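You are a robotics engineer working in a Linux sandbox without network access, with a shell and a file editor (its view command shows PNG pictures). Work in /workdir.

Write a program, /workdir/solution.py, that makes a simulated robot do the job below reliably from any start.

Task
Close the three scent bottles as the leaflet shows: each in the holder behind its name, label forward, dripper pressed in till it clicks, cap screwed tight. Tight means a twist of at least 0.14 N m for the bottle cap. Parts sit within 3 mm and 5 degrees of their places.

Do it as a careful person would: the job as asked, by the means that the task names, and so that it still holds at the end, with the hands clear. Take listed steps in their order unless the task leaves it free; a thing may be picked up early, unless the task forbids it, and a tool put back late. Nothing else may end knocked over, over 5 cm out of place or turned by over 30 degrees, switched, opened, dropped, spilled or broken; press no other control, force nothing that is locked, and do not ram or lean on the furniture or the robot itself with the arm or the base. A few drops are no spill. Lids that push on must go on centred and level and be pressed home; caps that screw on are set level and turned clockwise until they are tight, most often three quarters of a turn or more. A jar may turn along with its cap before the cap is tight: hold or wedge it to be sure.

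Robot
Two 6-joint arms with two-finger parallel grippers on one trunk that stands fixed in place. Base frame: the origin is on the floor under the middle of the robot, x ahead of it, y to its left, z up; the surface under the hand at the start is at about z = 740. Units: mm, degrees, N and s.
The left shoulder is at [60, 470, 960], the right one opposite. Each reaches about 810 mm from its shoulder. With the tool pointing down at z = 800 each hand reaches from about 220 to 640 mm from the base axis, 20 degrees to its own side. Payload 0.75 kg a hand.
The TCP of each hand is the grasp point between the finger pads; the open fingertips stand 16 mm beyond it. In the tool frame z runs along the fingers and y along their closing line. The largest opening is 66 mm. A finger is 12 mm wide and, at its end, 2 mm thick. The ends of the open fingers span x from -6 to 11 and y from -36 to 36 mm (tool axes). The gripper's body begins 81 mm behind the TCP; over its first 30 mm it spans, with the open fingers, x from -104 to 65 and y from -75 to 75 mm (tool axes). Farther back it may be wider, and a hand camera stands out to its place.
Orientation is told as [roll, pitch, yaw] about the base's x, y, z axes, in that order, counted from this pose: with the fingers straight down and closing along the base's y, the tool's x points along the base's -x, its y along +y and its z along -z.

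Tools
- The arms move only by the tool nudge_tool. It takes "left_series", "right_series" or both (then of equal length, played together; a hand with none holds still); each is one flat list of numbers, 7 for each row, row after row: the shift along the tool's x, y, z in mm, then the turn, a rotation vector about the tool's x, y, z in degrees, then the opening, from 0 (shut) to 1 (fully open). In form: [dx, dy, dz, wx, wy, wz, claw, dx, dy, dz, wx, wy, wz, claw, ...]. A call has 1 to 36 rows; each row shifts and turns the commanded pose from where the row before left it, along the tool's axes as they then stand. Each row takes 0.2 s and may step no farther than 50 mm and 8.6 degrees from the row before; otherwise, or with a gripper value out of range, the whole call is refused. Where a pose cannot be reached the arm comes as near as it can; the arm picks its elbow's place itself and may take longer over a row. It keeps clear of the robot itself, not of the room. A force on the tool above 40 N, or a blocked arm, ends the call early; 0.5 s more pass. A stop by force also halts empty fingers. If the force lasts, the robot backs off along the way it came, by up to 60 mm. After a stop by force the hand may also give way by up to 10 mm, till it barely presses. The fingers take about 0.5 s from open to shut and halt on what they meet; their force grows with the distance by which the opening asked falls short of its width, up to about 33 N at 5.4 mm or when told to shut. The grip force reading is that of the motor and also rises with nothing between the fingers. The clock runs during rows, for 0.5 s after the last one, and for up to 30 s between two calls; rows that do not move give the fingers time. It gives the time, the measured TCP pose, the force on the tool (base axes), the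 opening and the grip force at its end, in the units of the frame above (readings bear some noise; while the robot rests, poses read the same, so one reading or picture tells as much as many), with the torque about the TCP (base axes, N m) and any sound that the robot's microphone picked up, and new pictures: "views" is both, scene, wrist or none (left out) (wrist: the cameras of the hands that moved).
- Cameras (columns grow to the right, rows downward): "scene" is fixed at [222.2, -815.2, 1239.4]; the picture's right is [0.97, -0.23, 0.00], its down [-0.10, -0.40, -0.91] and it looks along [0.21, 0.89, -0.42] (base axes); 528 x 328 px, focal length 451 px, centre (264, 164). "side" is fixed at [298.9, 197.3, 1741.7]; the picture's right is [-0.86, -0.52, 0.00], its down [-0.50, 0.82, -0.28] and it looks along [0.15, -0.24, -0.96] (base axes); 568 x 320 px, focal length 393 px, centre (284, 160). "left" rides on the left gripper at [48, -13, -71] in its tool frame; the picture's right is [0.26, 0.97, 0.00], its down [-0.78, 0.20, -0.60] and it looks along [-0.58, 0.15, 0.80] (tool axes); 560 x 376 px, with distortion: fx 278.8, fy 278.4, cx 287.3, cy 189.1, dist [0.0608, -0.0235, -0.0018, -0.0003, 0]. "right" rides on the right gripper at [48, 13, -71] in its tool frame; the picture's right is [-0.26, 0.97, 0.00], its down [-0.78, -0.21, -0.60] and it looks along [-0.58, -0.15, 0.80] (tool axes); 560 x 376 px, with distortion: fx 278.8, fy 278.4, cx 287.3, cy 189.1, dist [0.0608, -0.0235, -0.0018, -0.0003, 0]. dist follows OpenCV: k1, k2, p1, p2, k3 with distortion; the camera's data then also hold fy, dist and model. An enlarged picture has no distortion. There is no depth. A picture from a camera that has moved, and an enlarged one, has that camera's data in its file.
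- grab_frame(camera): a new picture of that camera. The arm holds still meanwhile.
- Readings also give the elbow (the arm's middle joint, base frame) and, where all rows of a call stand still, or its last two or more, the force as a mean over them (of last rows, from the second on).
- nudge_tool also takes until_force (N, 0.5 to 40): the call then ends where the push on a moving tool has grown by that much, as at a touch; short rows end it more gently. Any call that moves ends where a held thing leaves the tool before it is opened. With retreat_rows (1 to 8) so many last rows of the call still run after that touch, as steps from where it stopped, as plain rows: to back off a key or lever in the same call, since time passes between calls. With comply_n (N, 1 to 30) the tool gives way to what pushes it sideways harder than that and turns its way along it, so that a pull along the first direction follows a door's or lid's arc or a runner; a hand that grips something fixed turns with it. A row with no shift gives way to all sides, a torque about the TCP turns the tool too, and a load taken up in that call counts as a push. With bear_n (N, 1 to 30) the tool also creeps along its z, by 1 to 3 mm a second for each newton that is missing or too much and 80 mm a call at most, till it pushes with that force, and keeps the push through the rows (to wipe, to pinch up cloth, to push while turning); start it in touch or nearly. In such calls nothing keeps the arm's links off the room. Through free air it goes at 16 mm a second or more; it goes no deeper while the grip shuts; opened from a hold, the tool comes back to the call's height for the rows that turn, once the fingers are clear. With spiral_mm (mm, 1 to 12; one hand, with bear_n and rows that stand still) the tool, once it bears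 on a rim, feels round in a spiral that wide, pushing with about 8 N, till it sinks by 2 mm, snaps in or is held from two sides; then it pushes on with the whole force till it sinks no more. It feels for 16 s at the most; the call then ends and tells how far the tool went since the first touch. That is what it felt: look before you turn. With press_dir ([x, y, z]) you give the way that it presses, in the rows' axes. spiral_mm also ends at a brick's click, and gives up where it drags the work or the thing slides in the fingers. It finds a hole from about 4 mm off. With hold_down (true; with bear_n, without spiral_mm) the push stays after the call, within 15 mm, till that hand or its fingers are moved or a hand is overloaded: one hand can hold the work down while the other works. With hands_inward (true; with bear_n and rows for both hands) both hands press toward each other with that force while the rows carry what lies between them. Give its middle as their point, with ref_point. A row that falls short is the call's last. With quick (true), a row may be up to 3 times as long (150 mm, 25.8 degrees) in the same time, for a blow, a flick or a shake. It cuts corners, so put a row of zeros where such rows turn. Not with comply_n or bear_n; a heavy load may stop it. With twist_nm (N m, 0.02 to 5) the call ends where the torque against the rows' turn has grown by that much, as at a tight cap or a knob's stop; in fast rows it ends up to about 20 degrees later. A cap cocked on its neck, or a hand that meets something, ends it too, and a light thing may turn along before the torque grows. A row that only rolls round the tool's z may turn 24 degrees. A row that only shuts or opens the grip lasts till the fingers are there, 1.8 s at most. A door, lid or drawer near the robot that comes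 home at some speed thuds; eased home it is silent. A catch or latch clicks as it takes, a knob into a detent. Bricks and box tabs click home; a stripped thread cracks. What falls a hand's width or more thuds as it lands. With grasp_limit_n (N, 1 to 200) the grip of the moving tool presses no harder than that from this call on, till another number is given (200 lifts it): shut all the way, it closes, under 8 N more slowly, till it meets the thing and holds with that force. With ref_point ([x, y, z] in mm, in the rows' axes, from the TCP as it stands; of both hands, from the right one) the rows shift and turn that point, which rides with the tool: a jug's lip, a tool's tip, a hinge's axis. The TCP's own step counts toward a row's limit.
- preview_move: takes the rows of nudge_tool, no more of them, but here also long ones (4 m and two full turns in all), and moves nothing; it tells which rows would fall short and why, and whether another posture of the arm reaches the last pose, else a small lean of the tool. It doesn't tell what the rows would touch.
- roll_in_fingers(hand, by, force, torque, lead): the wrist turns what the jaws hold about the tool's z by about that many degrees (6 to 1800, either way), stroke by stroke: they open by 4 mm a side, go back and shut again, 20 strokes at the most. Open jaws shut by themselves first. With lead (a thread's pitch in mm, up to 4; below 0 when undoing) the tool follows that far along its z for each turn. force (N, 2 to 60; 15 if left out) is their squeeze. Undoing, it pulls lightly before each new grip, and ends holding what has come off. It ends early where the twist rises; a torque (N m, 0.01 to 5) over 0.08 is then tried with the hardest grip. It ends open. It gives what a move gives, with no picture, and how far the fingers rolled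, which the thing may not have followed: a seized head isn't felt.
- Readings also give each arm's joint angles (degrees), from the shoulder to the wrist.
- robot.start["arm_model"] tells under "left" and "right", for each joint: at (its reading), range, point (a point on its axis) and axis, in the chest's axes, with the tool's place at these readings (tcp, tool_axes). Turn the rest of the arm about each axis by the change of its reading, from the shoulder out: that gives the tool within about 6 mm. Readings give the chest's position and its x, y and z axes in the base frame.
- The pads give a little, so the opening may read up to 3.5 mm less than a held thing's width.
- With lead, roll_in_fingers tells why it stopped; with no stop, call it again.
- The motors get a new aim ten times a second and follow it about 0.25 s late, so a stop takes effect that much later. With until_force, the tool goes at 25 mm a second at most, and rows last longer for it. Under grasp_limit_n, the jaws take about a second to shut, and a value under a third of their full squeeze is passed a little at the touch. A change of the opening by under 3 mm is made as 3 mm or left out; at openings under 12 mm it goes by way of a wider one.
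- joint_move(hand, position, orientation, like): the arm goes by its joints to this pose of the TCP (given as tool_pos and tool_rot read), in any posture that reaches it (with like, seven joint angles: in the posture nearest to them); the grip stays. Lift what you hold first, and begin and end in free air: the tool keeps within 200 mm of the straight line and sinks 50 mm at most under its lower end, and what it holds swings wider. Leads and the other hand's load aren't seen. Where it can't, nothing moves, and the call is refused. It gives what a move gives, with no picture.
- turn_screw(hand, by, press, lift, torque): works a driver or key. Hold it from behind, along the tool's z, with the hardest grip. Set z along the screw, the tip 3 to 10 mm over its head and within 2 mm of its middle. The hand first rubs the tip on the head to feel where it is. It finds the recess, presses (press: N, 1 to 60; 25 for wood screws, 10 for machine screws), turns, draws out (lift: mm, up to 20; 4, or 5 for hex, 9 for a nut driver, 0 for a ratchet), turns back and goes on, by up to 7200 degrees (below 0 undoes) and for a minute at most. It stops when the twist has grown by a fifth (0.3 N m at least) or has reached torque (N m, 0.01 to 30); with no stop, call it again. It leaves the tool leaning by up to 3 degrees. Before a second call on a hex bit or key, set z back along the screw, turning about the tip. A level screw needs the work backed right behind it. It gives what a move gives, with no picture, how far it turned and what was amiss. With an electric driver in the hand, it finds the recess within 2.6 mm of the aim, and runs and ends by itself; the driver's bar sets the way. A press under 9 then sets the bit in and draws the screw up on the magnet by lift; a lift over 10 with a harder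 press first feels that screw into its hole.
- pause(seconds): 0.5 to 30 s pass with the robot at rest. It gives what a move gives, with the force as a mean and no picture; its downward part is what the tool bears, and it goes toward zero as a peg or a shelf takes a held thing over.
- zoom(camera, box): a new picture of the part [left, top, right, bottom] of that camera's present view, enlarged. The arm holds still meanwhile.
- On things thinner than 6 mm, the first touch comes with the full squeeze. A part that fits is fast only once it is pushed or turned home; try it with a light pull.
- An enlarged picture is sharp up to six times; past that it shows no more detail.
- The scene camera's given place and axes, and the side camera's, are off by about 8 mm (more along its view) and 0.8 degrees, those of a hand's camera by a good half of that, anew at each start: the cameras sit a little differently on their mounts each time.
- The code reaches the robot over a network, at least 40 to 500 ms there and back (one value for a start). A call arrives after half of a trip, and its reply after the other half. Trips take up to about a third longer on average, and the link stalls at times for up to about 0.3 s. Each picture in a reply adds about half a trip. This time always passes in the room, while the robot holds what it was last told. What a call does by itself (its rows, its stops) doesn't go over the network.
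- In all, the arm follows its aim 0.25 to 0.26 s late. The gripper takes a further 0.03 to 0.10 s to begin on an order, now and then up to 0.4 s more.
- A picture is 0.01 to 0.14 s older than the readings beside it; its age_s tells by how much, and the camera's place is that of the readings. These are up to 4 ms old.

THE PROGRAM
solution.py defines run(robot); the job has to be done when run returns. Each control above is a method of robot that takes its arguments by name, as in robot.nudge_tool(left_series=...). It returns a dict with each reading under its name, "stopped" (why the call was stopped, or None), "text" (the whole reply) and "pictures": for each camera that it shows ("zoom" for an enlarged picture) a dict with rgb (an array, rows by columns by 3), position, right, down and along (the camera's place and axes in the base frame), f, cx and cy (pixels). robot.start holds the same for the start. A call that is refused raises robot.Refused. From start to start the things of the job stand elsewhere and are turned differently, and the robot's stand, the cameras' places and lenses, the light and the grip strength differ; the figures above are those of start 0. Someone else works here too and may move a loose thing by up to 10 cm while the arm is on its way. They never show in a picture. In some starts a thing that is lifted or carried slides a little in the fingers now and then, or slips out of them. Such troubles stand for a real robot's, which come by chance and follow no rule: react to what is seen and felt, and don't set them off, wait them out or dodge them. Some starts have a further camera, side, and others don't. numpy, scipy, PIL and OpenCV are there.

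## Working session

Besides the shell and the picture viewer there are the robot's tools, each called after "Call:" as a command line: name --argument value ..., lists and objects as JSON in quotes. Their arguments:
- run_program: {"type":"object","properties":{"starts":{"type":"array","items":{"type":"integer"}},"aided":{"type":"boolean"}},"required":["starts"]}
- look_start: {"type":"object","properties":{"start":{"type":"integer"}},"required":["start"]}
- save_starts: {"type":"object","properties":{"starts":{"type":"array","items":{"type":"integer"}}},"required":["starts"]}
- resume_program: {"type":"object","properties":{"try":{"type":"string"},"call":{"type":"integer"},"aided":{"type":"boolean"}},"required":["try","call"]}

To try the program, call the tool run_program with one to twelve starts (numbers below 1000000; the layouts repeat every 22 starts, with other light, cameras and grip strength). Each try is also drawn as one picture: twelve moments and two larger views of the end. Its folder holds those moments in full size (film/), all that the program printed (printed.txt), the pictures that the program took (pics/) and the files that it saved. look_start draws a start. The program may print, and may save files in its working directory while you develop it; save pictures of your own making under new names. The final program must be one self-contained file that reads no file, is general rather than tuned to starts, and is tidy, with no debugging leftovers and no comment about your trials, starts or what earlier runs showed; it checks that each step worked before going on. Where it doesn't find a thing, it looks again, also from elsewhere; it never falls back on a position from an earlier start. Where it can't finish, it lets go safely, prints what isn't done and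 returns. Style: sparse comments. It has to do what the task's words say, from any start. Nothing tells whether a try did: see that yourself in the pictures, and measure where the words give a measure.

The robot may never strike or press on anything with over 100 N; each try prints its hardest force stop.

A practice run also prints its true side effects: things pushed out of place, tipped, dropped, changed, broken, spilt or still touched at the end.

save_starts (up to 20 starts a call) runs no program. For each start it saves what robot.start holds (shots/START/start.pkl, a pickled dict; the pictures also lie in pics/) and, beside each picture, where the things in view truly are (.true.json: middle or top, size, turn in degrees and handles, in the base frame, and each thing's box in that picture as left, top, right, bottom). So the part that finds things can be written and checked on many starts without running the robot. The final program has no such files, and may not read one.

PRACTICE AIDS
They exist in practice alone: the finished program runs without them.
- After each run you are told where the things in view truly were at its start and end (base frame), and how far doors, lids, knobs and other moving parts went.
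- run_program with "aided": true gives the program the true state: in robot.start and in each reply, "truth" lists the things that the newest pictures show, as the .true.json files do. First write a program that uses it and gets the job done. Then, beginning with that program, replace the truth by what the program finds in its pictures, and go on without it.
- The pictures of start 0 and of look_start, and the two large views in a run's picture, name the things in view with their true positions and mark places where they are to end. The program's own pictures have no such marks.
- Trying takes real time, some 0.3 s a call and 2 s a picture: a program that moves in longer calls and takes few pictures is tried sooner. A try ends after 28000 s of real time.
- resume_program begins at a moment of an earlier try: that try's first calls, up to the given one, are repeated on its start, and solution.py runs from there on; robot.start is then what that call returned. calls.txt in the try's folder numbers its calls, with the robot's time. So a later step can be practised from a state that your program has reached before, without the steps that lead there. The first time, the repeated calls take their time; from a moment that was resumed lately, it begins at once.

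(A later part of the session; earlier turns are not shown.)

```bash
cd /workdir; ls; ls runs | tail -15; wc -l src/*.py; cat runs/036_start60/printed.txt | tail -20; echo ----; cat runs/037_start56/printed.txt | tail -20
```

```text
bak
dev
pics
runs
shots
solution.py
src
start0
032_start65
033_start1000
033_start1001
033_start1002
033_start1003
033_start1004
033_start1005
033_start1006
033_start1007
033_start1008
033_start1009
034_start60
035_start60
036_start60
037_start56
   108 src/a_base.py
   163 src/b_shapes.py
   217 src/c_view.py
   346 src/d_arm.py
   122 src/e_calib.py
   220 src/e_find.py
   184 src/f_cell.py
   297 src/g_plan.py
   390 src/h_work.py
  2047 total
Looking again: a bottle is not where it was
bottles home 3
end [1211.9, 812]
----
bottles home 3
end [1226.0, 829]
```

```bash
cd /workdir; wc -l runs/036_start60/notes.txt runs/037_start56/notes.txt; cut -c1-200 runs/036_start60/notes.txt | head -120
```

```text
   80 runs/036_start60/notes.txt
   79 runs/037_start56/notes.txt
  159 total
[510s #395] CHECKPOINT
[577s #438] seat bottle [543.47 -39.23 747.09] yaw -0.73 lean [0. 0.] 0.17 0.25
[577s #438] bottle [ 530. -402.  783.]0:0.19! [635. 114. 783.]0:0.09! [646.  62. 761.]90:0.82 [653.  63. 761.]90:0.40! [ 521. -405.  757.]90:-0.00!
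[613s #454] inspect bottle [647.64  62.01 760.26] 90.0 -98.2 0.85 258
[613s #454] seat dripper [544.03  32.71 827.27] yaw 0.00 lean [0. 0.] 0.9 0.0
[613s #454] seat dripper [ 542.18 -111.02  827.44] yaw 0.00 lean [0. 0.] 0.9 0.0
[613s #454] dripper [390. -20. 751.]0:0.80 [ 372. -182.  751.]0:0.80 [ 441. -114.  752.]0:0.87 [ 740. -214.  753.]0:0.12! [707. 124. 753.]0:0.17! [647. 391. 752.]0:0.23! [711. 403. 752.]0:0.07!
[613s #454] cap [ 625. -214.  757.]0:1.00 [ 441. -247.  755.]0:1.00 [ 522. -255.  755.]0:0.98 [ 509. -518.  752.]0:0.24! [ 568. -529.  753.]0:0.14! [ 540. -499.  753.]0:0.11!
[613s #454] righting bottle [647.64  62.01 760.26] 90.0 -98.2 cost 37.71 16 left 35.0 50.0 -> [380.   101.01 740.  ] 205.0 50.0 90
[640s #457] look bottle [653.83 109.77 762.29] yaw -98.39 lean [ -8.36 -56.69] moved [-0.65  0.25  2.03] 0.99 77
[644s #460] look bottle [653.94 110.1  762.89] yaw -98.24 lean [ -8.21 -56.71] moved [0.11 0.33 0.6 ] 0.88 121
[647s #462] settled 2 [ 0.11 -0.03 -0.07] [-0.21 -0.02  0.15]
[674s #483] lower 0.2,1.9,24.1/4 -2.6,1.8,22.5/2 1.6,-1.2,14.3/-5 1.2,-0.7,14.3/0 -1.3,0.8,16.3/3 -2.0,1.6,15.9/4 -1.7,0.8,14.1/2 -0.8,0.3,12.1/2 -0.5,0.1,9.7/1 1.7,-1.0,3.6/2 0.8,-0.7,1.9/4 0.5,-0.3,
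[677s #485] CHECKPOINT
[745s #530] seat bottle [543.13 -39.27 746.07] yaw -0.73 lean [0. 0.] 0.16 0.27
[745s #530] bottle [344. 100. 788.]0:0.19! [ 528. -403.  787.]0:0.07! [369. 103. 758.]90:0.77 [369. 103. 758.]90:0.73! [ 525. -438.  754.]90:0.03!
[782s #546] propped [369.42 103.69 756.95] 91.25 0.84 against 0.79
[782s #546] inspect bottle [369.21 103.65 757.31] 90.0 -168.16 0.79 477
[782s #546] seat dripper [543.14  32.42 829.12] yaw 0.00 lean [0. 0.] 0.51 0.0
[782s #546] seat dripper [ 542.16 -110.89  827.26] yaw 0.00 lean [0. 0.] 0.77 0.0
[782s #546] dripper [391. -20. 751.]0:0.81 [ 372. -182.  751.]0:0.81 [ 441. -113.  751.]0:0.72 [ 728. -214.  752.]0:0.03! [ 725. -238.  752.]0:0.01! [712. 403. 752.]0:0.13! [647. 391. 752.]0:0.28!
[782s #546] cap [ 522. -255.  755.]0:0.99 [ 441. -247.  754.]0:1.00 [ 625. -214.  756.]0:1.00 [ 548. -524.  753.]0:0.20! [ 509. -520.  752.]0:0.17! [ 541. -499.  753.]0:0.16!
[782s #546] righting bottle [369.21 103.65 757.31] 90.0 -168.16 cost 4.06 42 left 180.0 45.0 -> [380.   101.01 740.  ] 35.0 -45.0 0
[812s #550] look bottle [417.93 130.82 758.01] yaw -169.32 lean [-56.31 -10.61] moved [ 1.74 17.33  0.71] 0.23 81
[812s #550] TROUBLE Trouble('a bottle is not where it was')
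[815s #552] CHECKPOINT
[888s #598] seat bottle [542.71 -39.45 746.9 ] yaw -0.73 lean [0. 0.] 0.18 0.27
[888s #598] bottle [302.  63. 784.]0:0.21! [ 533. -403.  789.]0:0.06! [330.  67. 757.]90:0.89 [330.  67. 758.]90:0.85! [330.  67. 757.]90:0.81! [ 530. -438.  753.]90:0.03!
[930s #614] propped [330.97  66.86 755.76] 91.4 0.86 against 0.79
[930s #614] inspect bottle [330.97  66.86 755.76] 91.4 -169.52 0.86 476
[930s #614] seat dripper [543.39  33.14 828.36] yaw 0.00 lean [0. 0.] 0.5 0.0
[930s #614] seat dripper [ 542.03 -110.9   827.08] yaw 0.00 lean [0. 0.] 0.77 0.0
[930s #614] dripper [391. -20. 751.]0:0.79 [ 372. -182.  751.]0:0.77 [ 440. -113.  751.]0:0.84 [ 740. -213.  753.]0:0.12! [ 726. -236.  751.]0:-0.01! [647. 392. 752.]0:0.24! [711. 403. 752.]0:0.06!
[930s #614] cap [ 441. -247.  754.]0:1.00 [ 522. -255.  755.]0:0.98 [ 626. -214.  756.]0:1.00 [ 553. -529.  756.]0:0.17! [ 508. -521.  755.]0:0.16! [ 541. -498.  755.]0:0.08!
[930s #614] righting bottle [330.97  66.86 755.76] 91.4 -169.52 cost 6.87 42 right 180.0 40.0 -> [345.    66.01 740.  ] 300.0 -45.0 0
[965s #619] look bottle [379.11  76.15 757.3 ] yaw -169.59 lean [-56.34 -10.34] moved [0.95 0.58 0.37] 0.96 75
[971s #623] look bottle [378.04  76.1  758.15] yaw -169.42 lean [-56.31 -10.51] moved [-1.07 -0.06  0.85] 0.79 131
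[974s #625] settled 2 [ 0.73 -0.31  0.29] [-0.49 -0.02 -0.12]
[975s #627] look bottle [377.95  75.9  758.67] yaw -169.61 lean [-56.34 -10.32] moved [-0.09 -0.19  0.52] 0.78 147
[1009s #655] lower -1.5,-3.0,27.6/2 -0.3,-1.2,24.7/-0 0.1,-0.4,23.2/1 0.2,-0.4,22.9/2 0.2,-0.1,21.1/2 0.7,1.0,16.3/3 0.6,1.1,12.9/2 0.0,0.7,8.3/3 0.2,-0.0,4.9/2 -2.4,0.2,3.8/4 -3.8,-0.4,3.8/-1 -0.5,0.
[1011s #657] CHECKPOINT
[1086s #704] seat bottle [543.26 -38.85 746.17] yaw -0.73 lean [0. 0.] 0.15 0.25
[1086s #704] bottle [347.  61. 785.]0:0.82 [ 530. -403.  782.]0:0.11!
[1104s #719] inspect bottle [348.47  60.9  783.44] 0.0 31.5 0.84 397
[1104s #719] seat dripper [543.59  33.5  832.06] yaw 0.00 lean [0. 0.] 0.4 0.0
[1104s #719] seat dripper [ 542.23 -111.04  827.24] yaw 0.00 lean [0. 0.] 0.64 0.0
[1104s #719] dripper [391. -20. 751.]0:0.79 [ 372. -182.  750.]0:0.77 [ 441. -113.  751.]0:0.80 [ 727. -216.  752.]0:0.01! [ 725. -234.  752.]0:0.01! [656. 390. 753.]0:0.12! [712. 403. 752.]0:0.06!
[1104s #719] cap [ 441. -247.  754.]0:1.00 [ 522. -255.  755.]0:0.99 [ 625. -214.  757.]0:1.00 [ 558. -531.  755.]0:0.14! [ 508. -521.  754.]0:0.18! [ 542. -501.  753.]0:0.14!
[1104s #719] label [0.   0.   0.78 0.  ] [0.56 0.42 0.2  0.69] [0.68 0.3 ]
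[1104s #719] MOVE bottle [348.47  60.9  735.44] yaw -148.50 lean [0. 0.] 4.16 right 31.5 25.0 [345.   -73.99 740.  ] yaw -65.00 lean [0. 0.] None
[1123s #724] look bottle [348.63  62.07 736.46] yaw -148.06 lean [0. 0.] moved [0.16 1.16 1.02] 0.99 121
[1126s #727] look bottle [348.66  62.03 736.95] yaw -148.10 lean [0. 0.] moved [ 0.02 -0.04  0.48] 1.0 140
[1130s #731] settled 4 [-0.56  0.48  1.17] [ 0.12 -0.28  0.3 ]
[1132s #734] grip bottle [349.01  62.01 737.35] yaw -148.28 lean [-0.38 -0.56] slid [0.09 0.34 0.41] 1.0 111 20.5 32.8
[1135s #737] grip bottle [348.93  64.16 759.9 ] yaw -148.35 lean [-0.54 -0.86] slid [-0.18 -0.03  0.07] 1.0 111 20.5 32.9
[1135s #737] way [[349.  64. 760.]
 [312.  -5. 760.]
 [345. -74. 760.]] 41.49
[1143s #741] grip bottle [346.83 -71.31 758.66] yaw -65.38 lean [-0.05 -0.46] slid [ 0.16 -0.61  0.07] 1.0 111 20.5 32.8
[1151s #752] lower -1.8,-2.7,18.7/3 -1.3,-0.3,15.9/4 -1.1,0.9,13.5/3 -0.1,0.7,10.3/3 -0.0,0.1,8.1/3 0.2,-0.4,4.9/3 1.0,0.1,3.6/4 1.8,0.9,0.7/2 1.6,2.5,-1.9/2 -0.5,-0.1,-2.4/6 -1.1,-2.2,-2.4/8 -2.1,-3.
[1154s #756] look bottle [346.86 -71.93 737.69] yaw -65.20 lean [0. 0.] moved [-0.22 -1.58  0.22] 0.96 143
[1154s #756] CHECKPOINT
[1154s #756] MOVE bottle [346.86 -71.93 737.69] yaw -65.20 lean [0. 0.] 0.48 right -0.2 30.0 [544.13 -38.99 748.5 ] yaw -0.73 lean [0. 0.] 1
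[1166s #762] look bottle [348.49 -72.34 736.33] yaw -65.82 lean [0. 0.] moved [ 1.63 -0.41 -1.36] 0.95 181
[1167s #764] label [0.87 0.   0.   0.  ] [0.35 1.19 0.56 0.42] [0.77 0.35]
[1172s #768] look bottle [346.54 -72.43 737.45] yaw -65.64 lean [0. 0.] moved [-1.95 -0.09  1.12] 0.98 125
[1176s #771] look bottle [346.44 -72.4  737.5 ] yaw -66.14 lean [0. 0.] moved [-0.09  0.03  0.05] 0.9 157
[1176s #772] settled 1 [-0.36  0.64  0.06] [-0.    0.26  0.03]
[1179s #775] grip bottle [346.8  -72.28 737.59] yaw -65.95 lean [-0.26 -0.39] slid [0.35 0.57 0.09] 0.93 134 20.2 32.7
[1182s #778] grip bottle [348.37 -71.61 758.31] yaw -65.64 lean [-0.63 -0.54] slid [-0.05  0.03  0.04] 0.92 134 20.2 33.4
[1182s #778] way [[348. -72. 786.]
 [446. -55. 786.]
 [544. -39. 786.]] 54.33
[1189s #782] grip bottle [543.68 -36.67 786.31] yaw -0.82 lean [ 0.21 -0.62] slid [-0.13  0.01  0.02] 0.93 134 20.2 33.2
[1196s #790] lower 0.4,-2.3,37.8/-1 -0.2,-1.2,36.2/2 -1.6,-0.3,34.3/3 0.6,1.3,30.2/0 -0.7,0.5,28.0/0 -0.1,0.1,28.0/1 -0.0,0.1,27.8/1 -0.1,-0.3,27.7/2 -0.4,-0.6,26.7/3
[1197s #792] grip bottle [544.42 -38.61 774.78] yaw -0.67 lean [-0.16 -0.5 ] slid [ 0.15 -0.   -0.02] 0.92 134 20.2 33.2
[1209s #808] lower -0.3,-0.4,26.3/3 -0.6,-0.7,25.2/3 0.2,-0.4,22.5/3 -0.0,-0.2,22.2/2 -0.7,-0.5,22.0/2 1.0,0.7,18.4/-0 0.6,0.7,16.3/0 0.8,1.3,13.0/1 1.0,1.3,8.6/1 0.8,0.4,5.5/0 -1.1,-2.1,4.2/3 -0.6,-1
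[1209s #808] inserted bottle -0.27 False
[1212s #812] look bottle [544.09 -39.53 748.5 ] yaw -0.60 lean [0. 0.] moved [-0.04 -0.54  0.27] 0.89 155
[1212s #812] seated [-0.04 -0.54  0.  ] yaw 0.13 lean [0. 0.]
```

```bash
cd /workdir; cut -c1-220 runs/037_start56/notes.txt
```

```text
[604s #429] CHECKPOINT
[674s #476] seat bottle [541.3   37.12 750.4 ] yaw -0.55 lean [0. 0.] 0.16 0.71
[674s #476] seat bottle [ 537.77 -106.77  748.97] yaw -0.55 lean [0. 0.] 0.35 0.89
[674s #476] bottle [ 528. -405.  783.]0:0.25! [ 519. -400.  757.]90:0.18! [526. -99. 818.]0:0.76 [538.  41. 811.]0:0.26! [529.  30. 819.]0:0.25! [554.  22. 790.]90:0.89! [554.  22. 790.]90:0.89
[706s #491] inspect bottle [554.99  22.12 788.95] 90.0 -58.37 0.84 323
[728s #507] inspect bottle [526.06 -98.58 818.4 ] 0.0 -0.56 0.8 422
[728s #507] seat dripper [541.04 -36.83 832.59] yaw 0.00 lean [0. 0.] 0.28 0.0
[728s #507] dripper [ 343. -101.  750.]0:0.91 [457. -80. 752.]0:0.83 [ 424. -226.  752.]0:0.85 [ 734. -460.  753.]0:0.10! [ 725. -223.  755.]0:0.16! [ 733. -436.  753.]0:0.02! [ 724. -385.  752.]0:-0.04!
[728s #507] cap [ 646. -217.  757.]0:1.00 [ 624. -140.  756.]0:0.99 [ 536. -203.  755.]0:0.94 [ 566. -525.  751.]0:0.18! [ 506. -519.  757.]0:0.24! [ 533. -490.  756.]0:0.15! [ 506. -500.  756.]0:0.36
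[728s #507] label [0.98 0.   0.   0.  ] [1.72 1.58 0.   1.48] [-0.55 -0.63]
[728s #507] righting bottle [554.99  22.12 788.95] 90.0 -58.37 cost 21.76 42 left 0.0 30.0 -> [380.   104.61 740.  ] 275.0 30.0 90
[760s #512] look bottle [530.08  62.57 790.15] yaw -58.80 lean [ 29.68 -49.01] moved [ 0.27 -0.42  1.21] 0.97 88
[764s #515] look bottle [529.43  63.55 790.78] yaw -58.84 lean [ 29.65 -49.03] moved [-0.65  0.98  0.63] 0.91 117
[789s #536] lower -0.7,1.8,23.8/3 0.7,1.6,21.4/3 -0.5,-0.4,18.3/3 -0.1,0.4,15.8/3 0.7,0.0,12.3/2 1.2,-1.0,7.6/4 1.4,-1.4,4.8/4 1.6,-1.8,2.2/3 0.8,-0.5,2.3/4 -0.3,0.3,1.8/3 -0.5,0.0,0.7/3 -0.6,0.6,-0.2/4 -0.2,1.9,-0.1/4 -
[791s #538] CHECKPOINT
[861s #584] seat bottle [540.83  36.9  747.35] yaw -0.55 lean [0. 0.] 0.15 0.12
[861s #584] seat bottle [ 538.11 -106.91  748.06] yaw -0.55 lean [0. 0.] 0.33 0.9
[861s #584] bottle [378. 131. 785.]0:0.33! [ 526. -399.  787.]0:0.17! [381. 104. 757.]90:0.83! [380. 104. 758.]90:0.89 [ 515. -425.  754.]90:0.12!
[897s #600] inspect bottle [381.67 104.27 755.9 ] 90.0 -85.69 0.86 405
[897s #600] seat dripper [539.47 -35.74 827.07] yaw 0.00 lean [0. 0.] 0.79 0.0
[897s #600] dripper [ 343. -101.  750.]0:0.91 [457. -80. 752.]0:0.83 [ 424. -226.  752.]0:0.77 [ 725. -224.  753.]0:0.27! [ 600. -354.  753.]0:0.27! [ 738. -456.  752.]0:0.03! [641. 395. 752.]0:0.28!
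[897s #600] cap [ 646. -217.  757.]0:0.89 [ 536. -203.  756.]0:0.90 [ 623. -140.  757.]0:0.96 [ 564. -522.  750.]0:0.21! [ 507. -516.  752.]0:0.12! [ 537. -493.  753.]0:0.13!
[897s #600] righting bottle [381.67 104.27 755.9 ] 90.0 -85.69 cost 3.71 42 right 180.0 45.0 -> [380.   104.61 740.  ] 275.0 -45.0 0
[929s #605] look bottle [377.37 153.01 757.47] yaw -85.65 lean [  4.34 -57.14] moved [-0.69  0.88  1.57] 1.0 70
[933s #608] look bottle [378.   152.43 757.57] yaw -85.66 lean [  4.34 -57.14] moved [ 0.63 -0.58  0.1 ] 0.83 146
[940s #616] settled 8 [0.16 0.74 0.4 ] [-0.   -0.09  0.03]
[941s #618] look bottle [378.03 152.29 757.72] yaw -85.70 lean [  4.3  -57.14] moved [ 0.03 -0.14  0.15] 0.97 175
[975s #642] lower -1.5,-3.9,27.7/2 -1.2,-2.8,26.0/-0 0.2,1.0,19.2/-4 1.5,1.8,17.5/1 -0.3,-0.7,20.8/3 0.2,-0.3,17.9/3 -0.1,-0.4,16.0/2 -0.6,-0.2,13.6/5 -0.4,0.4,8.6/3 0.4,0.4,5.5/3 0.9,0.3,3.3/3 0.0,-0.9,2.6/4 -0.4,-0.7,2
[977s #644] CHECKPOINT
[1054s #691] seat bottle [540.59  36.8  747.74] yaw -0.55 lean [0. 0.] 0.14 0.12
[1054s #691] seat bottle [ 537.61 -106.64  748.71] yaw -0.55 lean [0. 0.] 0.39 0.91
[1054s #691] bottle [379. 106. 786.]0:0.84 [ 528. -399.  783.]0:0.25! [ 515. -425.  755.]90:0.17! [526. -99. 819.]0:0.79
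[1078s #706] inspect bottle [379.77 105.32 783.87] 0.0 5.4 0.95 400
[1098s #722] propped [525.89 -98.52 818.47] 0.2 0.81 against 0.79
[1098s #722] inspect bottle [525.98 -98.48 818.44] 0.0 -0.7 0.79 423
[1098s #722] seat dripper [539.48 -35.75 827.3 ] yaw 0.00 lean [0. 0.] 0.97 0.0
[1098s #722] dripper [ 343. -101.  750.]0:0.90 [457. -80. 751.]0:0.84 [ 424. -226.  752.]0:0.82 [ 723. -221.  757.]0:0.27! [ 601. -354.  752.]0:0.24! [ 733. -464.  752.]0:-0.00! [643. 395. 752.]0:0.23!
[1098s #722] cap [ 646. -217.  757.]0:1.00 [ 536. -203.  756.]0:0.95 [ 624. -140.  756.]0:0.99 [ 563. -528.  752.]0:0.22! [ 539. -494.  753.]0:0.23! [ 505. -496.  757.]0:0.25! [ 506. -517.  756.]0:0.12!
[1098s #722] label [0.   0.   0.05 0.95] [0.64 0.6  0.03 0.74] [0.58 0.64]
[1098s #722] label [0.98 0.   0.   0.  ] [1.94 1.58 0.   0.89] [-0.53 -0.62]
[1098s #722] MOVE bottle [525.98 -98.48 770.44] yaw -0.70 lean [0. 0.] 0.0 right 39.3 25.0 [ 539.95 -107.39  748.5 ] yaw -0.55 lean [0. 0.] 2
[1114s #725] look bottle [528.58 -98.26 769.16] yaw -0.28 lean [0. 0.] moved [ 2.61  0.22 -1.28] 0.79 188
[1117s #727] label [0.99 0.   0.   0.  ] [2.89 1.58 0.   0.89] [-0.57 -0.65]
[1121s #731] look bottle [526.31 -98.33 770.03] yaw -0.59 lean [0. 0.] moved [-2.27 -0.07  0.87] 0.9 131
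[1124s #734] look bottle [526.48 -98.64 770.34] yaw -0.10 lean [0. 0.] moved [ 0.17 -0.31  0.31] 0.89 165
[1125s #735] settled 1 [ 0.31 -0.71 -0.65] [ 0.01  0.07 -0.11]
[1128s #738] grip bottle [527.14 -98.53 770.09] yaw -0.11 lean [-0.36  0.11] slid [ 0.47 -0.39 -0.27] 0.9 137 20.5 30.9
[1130s #739] short [0.38 0.91 6.77]
[1131s #742] grip bottle [527.09 -98.78 791.82] yaw -0.39 lean [-0.1   0.21] slid [ 0.03  0.08 -0.05] 0.92 137 20.5 30.8
[1131s #742] way [[ 527.  -99.  792.]
 [ 534. -103.  792.]
 [ 540. -107.  792.]] 13.1
[1136s #746] grip bottle [ 540.72 -106.13  787.98] yaw -0.61 lean [-0.12 -0.23] slid [-0.15 -0.06 -0.01] 0.89 137 20.5 31.0
[1140s #752] lower -0.8,-1.3,39.5/2 -0.7,-0.7,37.6/4 -0.3,-0.1,35.3/4 0.6,0.1,31.3/3 0.2,-0.2,27.8/3 0.1,-0.1,27.4/3 0.3,0.4,24.4/2
[1142s #754] grip bottle [ 539.51 -107.93  772.53] yaw -0.46 lean [ 0.2  -0.02] slid [-0.14  0.01 -0.08] 0.88 137 20.5 30.8
[1156s #768] lower 0.4,0.5,24.0/3 0.9,0.8,22.7/2 1.3,0.4,20.9/-1 0.9,0.8,19.4/-0 0.4,0.2,18.1/-0 0.0,0.1,17.6/2 -0.6,-0.3,15.2/3 -1.9,-1.2,13.7/4 -1.3,-1.2,9.5/1 -0.6,-0.7,6.9/2 -0.1,0.5,4.0/2 -0.2,0.4,2.5/2 -0.5,0.1,0.6
[1156s #768] inserted bottle 0.04 False
[1159s #772] look bottle [ 539.59 -107.55  748.5 ] yaw -0.78 lean [0. 0.] moved [-0.35 -0.16 -0.04] 0.83 155
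[1159s #772] seated [-0.35 -0.16 -0.  ] yaw -0.24 lean [0. 0.]
[1159s #772] CHECKPOINT
[1159s #772] MOVE bottle [379.77 105.32 735.87] yaw -84.60 lean [0. 0.] 0.33 left -119.6 30.0 [541.32  36.6  748.5 ] yaw -0.55 lean [0. 0.] 0
[1173s #778] look bottle [378.28 104.61 737.58] yaw -84.59 lean [0. 0.] moved [-1.49 -0.71  1.71] 0.81 183
[1176s #780] label [0.97 0.   0.   0.02] [1.28 0.64 0.6  0.12] [0.62 0.7 ]
[1180s #784] look bottle [378.5  105.36 738.14] yaw -84.58 lean [0. 0.] moved [0.22 0.75 0.56] 0.81 125
[1185s #787] look bottle [378.76 105.09 738.04] yaw -85.01 lean [0. 0.] moved [ 0.26 -0.27 -0.1 ] 0.74 160
[1187s #788] settled 1 [-1.03  0.45 -0.99] [0.21 0.5  0.07]
[1188s #790] look bottle [378.39 104.64 737.65] yaw -82.67 lean [0. 0.] moved [-0.37 -0.45 -0.39] 0.76 163
[1192s #793] grip bottle [379.32 105.03 738.4 ] yaw -84.41 lean [-0.31 -0.27] slid [0.79 0.64 0.75] 0.99 140 20.5 30.9
[1195s #796] grip bottle [379.29 101.49 760.19] yaw -83.87 lean [-0.    0.21] slid [0.05 0.05 0.  ] 1.0 140 20.5 30.9
[1195s #796] way [[379. 101. 786.]
 [460.  69. 786.]
 [541.  37. 786.]] 46.73
[1204s #800] grip bottle [541.38  35.77 785.8 ] yaw -0.75 lean [ 0.28 -0.1 ] slid [-0.54  0.14  0.05] 0.96 137 20.5 30.8
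[1209s #807] lower -0.1,0.8,37.3/1 -1.4,0.5,36.5/-1 -1.8,0.6,36.2/3 0.9,-0.3,29.5/1 -0.5,-0.1,29.0/1 -0.1,0.3,28.8/3 -0.2,1.0,27.9/4 1.0,-0.3,24.6/2
[1210s #809] grip bottle [540.15  37.22 772.63] yaw -0.53 lean [ 0.21 -0.07] slid [-0.17  0.09 -0.02] 0.93 136 20.5 31.0
[1223s #825] lower 1.2,-0.6,24.1/3 0.6,-0.8,23.8/1 1.1,-1.5,20.5/0 0.5,-0.2,19.7/-1 -0.5,-0.7,18.8/-1 -1.9,1.1,19.4/5 -2.6,1.8,19.4/6 0.6,-0.8,13.6/-2 1.3,-1.2,11.2/-2 1.3,-0.7,11.3/1 0.3,-0.4,10.6/0 -0.3,-0.4,7.8/1 -0.6
[1223s #825] inserted bottle 0.22 False
[1226s #829] look bottle [540.73  36.96 748.68] yaw -0.87 lean [0. 0.] moved [-0.58  0.35 -0.04] 0.89 149
[1226s #829] seated [-0.59  0.35  0.18] yaw -0.32 lean [0. 0.]
```

```bash
cd /workdir; cat src/a_base.py src/b_shapes.py
```

```text
"""Seat three scent bottles in their holder, press in the drippers and screw on the caps.

Both arms are first calibrated on the holder. The parts are then found, and followed, by fitting their shapes to
the hand cameras' pictures. Units: mm, degrees, N and N m, in the base frame.
"""
import itertools
import re
from collections import namedtuple
from contextlib import suppress

import cv2
import numpy as np
from scipy import ndimage
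from scipy.optimize import least_squares
from scipy.spatial import ConvexHull
from scipy.spatial.transform import Rotation

TABLE = 740.0
UP = np.array([0.0, 0.0, 1.0])
TOOL_DOWN = np.diag([-1.0, 1.0, -1.0])
SCENTS = ("spearmint", "eucalyptus", "rosemary")


class Trouble(Exception):
    """A step did not work out."""


FAILURES = (Trouble, ValueError, IndexError, cv2.error)


# ---------------------------------------------------------------- geometry

def vec(*values):
    return np.array(values, float)


def norm(v):
    return np.linalg.norm(v, axis=-1)


def unit(v):
    return v / np.maximum(norm(v), 1e-9)[..., None]


def wrap(angle, period=360.0):
    return (angle + period / 2) % period - period / 2


def turn(degrees):
    return Rotation.from_rotvec(degrees, degrees=True).as_matrix()


def turn_of(matrix):
    return Rotation.from_matrix(matrix).as_rotvec(degrees=True)


def ramp(x, zero, one):
    return np.clip((x - zero) / (one - zero), 0, 1)


def eased(n):
    return 0.5 - 0.5 * np.cos(np.linspace(0, np.pi, n + 1)[1:])


def heading_of(v):
    return np.degrees(np.arctan2(v[..., 1], v[..., 0]))


def tool_axes(heading, tilt):
    """Fingers leaning by tilt from straight down towards heading, their closing line level."""
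    heading, tilt = np.broadcast_arrays(heading, tilt)
    angles = np.stack([-tilt, heading], -1).reshape(-1, 2)
    return (Rotation.from_euler("yz", angles, degrees=True).as_matrix() @ TOOL_DOWN).reshape(heading.shape + (3, 3))


class Pose:
    def __init__(self, R=np.eye(3), p=(0, 0, 0)):
        self.R, self.p = np.array(R, float), np.array(p, float)

    def __matmul__(self, other):
        return Pose(self.R @ other.R, self.R @ other.p + self.p)

    def __call__(self, points):
        return points @ self.R.T + self.p

    def inv(self):
        return Pose(self.R.T, -self.p @ self.R)

    def shifted(self, shift):
        return Pose(self.R, self.p + shift)

    def turned(self, degrees, pivot):
        Q = turn(degrees)
        return Pose(Q @ self.R, Q @ (self.p - pivot) + pivot)

    @property
    def yaw(self):
        return float(heading_of(np.cross(self.R[:, 1], UP)))

    @property
    def lean(self):
        return float(np.degrees(np.arccos(np.clip(self.R[2, 2], -1, 1))))


def standing(x, y, z=TABLE, yaw=0.0):
    return Pose(turn(UP * yaw), (x, y, z))


# ---------------------------------------------------------------- shapes

DARK, AMBER, PALE = vec(-0.7, -0.7, 0), vec(-0.2, -0.9, -0.4), vec(-0.3, 0.1, 1.0)
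TAG_COLOURS = (vec(-1, 1, 0), vec(-1, 0, 1), vec(1, -1.2, 0))


def ring(radius, z, n=40):
    a = np.arange(n) * 2 * np.pi / n
    return np.c_[radius * np.cos(a), radius * np.sin(a), np.full(n, z)]


def lathe(*profile):
    return np.vstack([ring(radius, z) for radius, z in profile])


def box(x, y, z):
    return np.array(list(itertools.product(x, y, z)), float)


def rounded_box(half, height, r):
    ball = unit(np.array([v for v in itertools.product((0, 0.5, 1), repeat=3) if max(v) == 1]))
    corner = ball * r + vec(half - r, half - r, height / 2 - r)
    return np.vstack([corner * s for s in box((-1, 1), (-1, 1), (-1, 1))]) + UP * height / 2


def rectangle_mark(centre, u, v, colour, step=4.0):
    """Edge samples of a flat patch with half sides u and v, seen from the side of u x v."""
    points, outward = [], []
    for a, b in ((u, v), (-u, v), (v, u), (-v, u)):
        along = np.linspace(2.5 - norm(b), norm(b) - 2.5, int(2 * norm(b) / step))
        points += [centre + a + s * unit(b) for s in along]
        outward += [unit(a)] * len(along)
    return np.array(points), np.array(outward), unit(np.cross(u, v)), colour


def circle_mark(radius, z, colour):
    return ring(radius, z, 28), ring(1, 0, 28), UP, colour


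class Shape:
    """Convex parts that make the outline, and flat marks on the surface."""

    def __init__(self, parts, colour=None, marks=()):
        self.parts, self.colour, self.marks = parts, colour, list(marks)
        self.points = np.vstack(parts)
        self.planes = [np.unique(ConvexHull(part).equations.round(3), axis=0) for part in parts]
        self.middle = (self.points.min(0) + self.points.max(0)) / 2
        self.height = self.points[:, 2].max()


HOLDER_HEIGHT, POCKET_PITCH, POCKET_HALF, TAG_AHEAD = 30.0, 72.0, 20.8, 37.0
POCKET_FLOOR, BOTTLE_HEIGHT, DRIPPER_HOME, CAP_LOOSE, CAP_TIGHT, THREAD_PITCH = 8.5, 96.0, 84.0, 88.8, 81.3, 4.0


def holder_shape(order):
    marks = []
    for slot, scent in enumerate(order):
        y = (1 - slot) * POCKET_PITCH
        marks.append(rectangle_mark(vec(-TAG_AHEAD, y, HOLDER_HEIGHT + 0.3), vec(11.05, 0, 0), vec(0, 33, 0),
                                    TAG_COLOURS[scent]))
        marks.append(rectangle_mark(vec(0, y, HOLDER_HEIGHT), vec(POCKET_HALF, 0, 0), vec(0, POCKET_HALF, 0), DARK))
    return Shape([box((-52, 34), (-108, 108), (0, HOLDER_HEIGHT))], marks=marks)


def bottle_shape(scent=None):
    """The label is on the -x face."""
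    marks = [circle_mark(7.5, BOTTLE_HEIGHT, DARK)]
    if scent is not None:
        marks.append(rectangle_mark(vec(-20.1, 0, 47.7), vec(0, 0, 20), vec(0, 16, 0), LABEL_COLOURS[scent]))
    parts = [rounded_box(20, 74, 4), lathe((18, 74), (10.7, 80)),
             lathe((10.7, 80), (11.2, 84), (11.2, 94), (10.7, BOTTLE_HEIGHT))]
    return Shape(parts, AMBER, marks)


LABEL_COLOURS = (vec(-0.5, 1, 0), vec(-0.5, 0, 1), vec(1, 0, 0))
CAP = Shape([lathe((15.2, 0), (15.2, 28.7), (14.1, 29.8))], DARK)
DRIPPER = Shape([lathe((6.2, 0), (7.2, 1.5), (7.2, 12)), lathe((10.4, 12), (10.4, 18)),
                 lathe((4.1, 18), (2.8, 24))], PALE)
FINGER_EDGES = np.array([[[8.5, 1.7, 16], [14.9, 14.3, -14]], [[8.5, 0, 16], [-1.5, 0, 16]],
                         [[-1.5, 0, 16], [-11.2, 2.5, -14]]])
FINGER = np.array([[8.5, 0, 16], [-1.5, 0, 16], [8.5, 1.7, 16], [-1.5, 1.7, 16], [14.9, 14.3, -14], [-11.2, 14.3, -14],
                   [22.5, 3.5, -50], [-23, 5.5, -50], [22.5, 26, -50], [-23, 26, -50]])
FINGER_ROOT = box(np.linspace(-25, 25, 6), (4, 26), (-50, -58, -66, -74, -81))


def finger_parts(opening):
    return [(part + vec(0, opening / 2, 0)) * vec(1, side, 1) for side in (-1, 1) for part in (FINGER, FINGER_ROOT)]


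def block(x, y, z, step=14.0):
    """Points on the surface of a box."""
    points = box(*[np.linspace(a, b, int(abs(b - a) / step) + 2) for a, b in (x, y, z)])
    return points[((points == points.min(0)) | (points == points.max(0))).any(1)]


HAND_BODY = np.vstack([block((-18, 18), (-76, 76), (-104, -80)), block((24, 66), (-26, 26), (-100, -70)),
                       block((-105, -30), (-28, 28), (-126, -92), 20), block((-36, 36), (-36, 36), (-235, -125), 30)])


def hand_points(opening):
    edges = [(0, 4), (2, 4), (1, 5), (3, 5), (4, 8), (5, 9), (0, 6), (1, 7), (0, 1), (8, 9)]
    points = np.vstack([np.linspace(FINGER[a], FINGER[b], 5) for a, b in edges] + [FINGER_ROOT[::3]])
    return np.vstack([(points + vec(0, opening / 2, 0)) * vec(1, side, 1) for side in (-1, 1)] + [HAND_BODY])


class Body:
    """A shape at a pose; slack is the doubt in its turn (degrees) and place (mm), about its pivot and along axes."""

    def __init__(self, shape, pose, slack=(0,) * 6, pivot=None, axes=np.eye(3)):
        self.shape, self.pose, self.slack, self.axes = shape, pose, np.array(slack, float), axes
        self.pivot = shape.middle if pivot is None else pivot
        self.match, self.seen = 0.0, 0

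    def solids(self):
        return [self.pose(part) for part in self.shape.parts]

    @property
    def centre(self):
        return self.pose(self.shape.middle)

    @property
    def heights(self):
        return self.pose(self.shape.points)[:, 2]

    def loosen(self, slack, pivot=None, axes=np.eye(3)):
        self.slack, self.axes = np.array(slack, float), axes
        self.pivot = self.shape.middle if pivot is None else pivot

    def covers(self, point, margin):
        local = self.pose.inv()(vec(point[0], point[1], self.centre[2]))
        return bool((np.abs(local - self.shape.middle) < np.ptp(self.shape.points, axis=0) / 2 + margin).all())

    def surroundings(self, margin):
        return self.pose(box(*zip(self.shape.points.min(0) - margin, self.shape.points.max(0) + margin)))


SHAPES = {"bottle": bottle_shape(), "dripper": DRIPPER, "cap": CAP}
LEANS = {"bottle": (0, 90), "dripper": (0, 73, 142, 180), "cap": (0, 90, 180)}


def resting(kind, place, heading=0.0, lean=0.0, ground=TABLE):
    """The pose of a part on the ground, its middle above a place and its top leaning towards a heading."""
    shape, R = SHAPES[kind], turn(UP * heading) @ turn(vec(0, lean, 0))
    return Pose(R, (*(place[:2] - R[:2] @ shape.middle), ground - (shape.points @ R[2]).min()))


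class Part(Body):
    """A bottle, dripper or cap; slot is the pocket it has gone to, home that it is fast there."""

    def __init__(self, kind, pose):
        super().__init__(SHAPES[kind], pose)
        self.kind, self.slot, self.home = kind, None, False
        self.scent, self.faces, self.doubtful = None, np.zeros((4, 4)), False

    @property
    def upright(self):
        return self.pose.lean < 12

    @property
    def sided(self):
        """Whether it looks different when turned about the vertical."""
        return self.kind == "bottle" or 12 < self.pose.lean < 168
```

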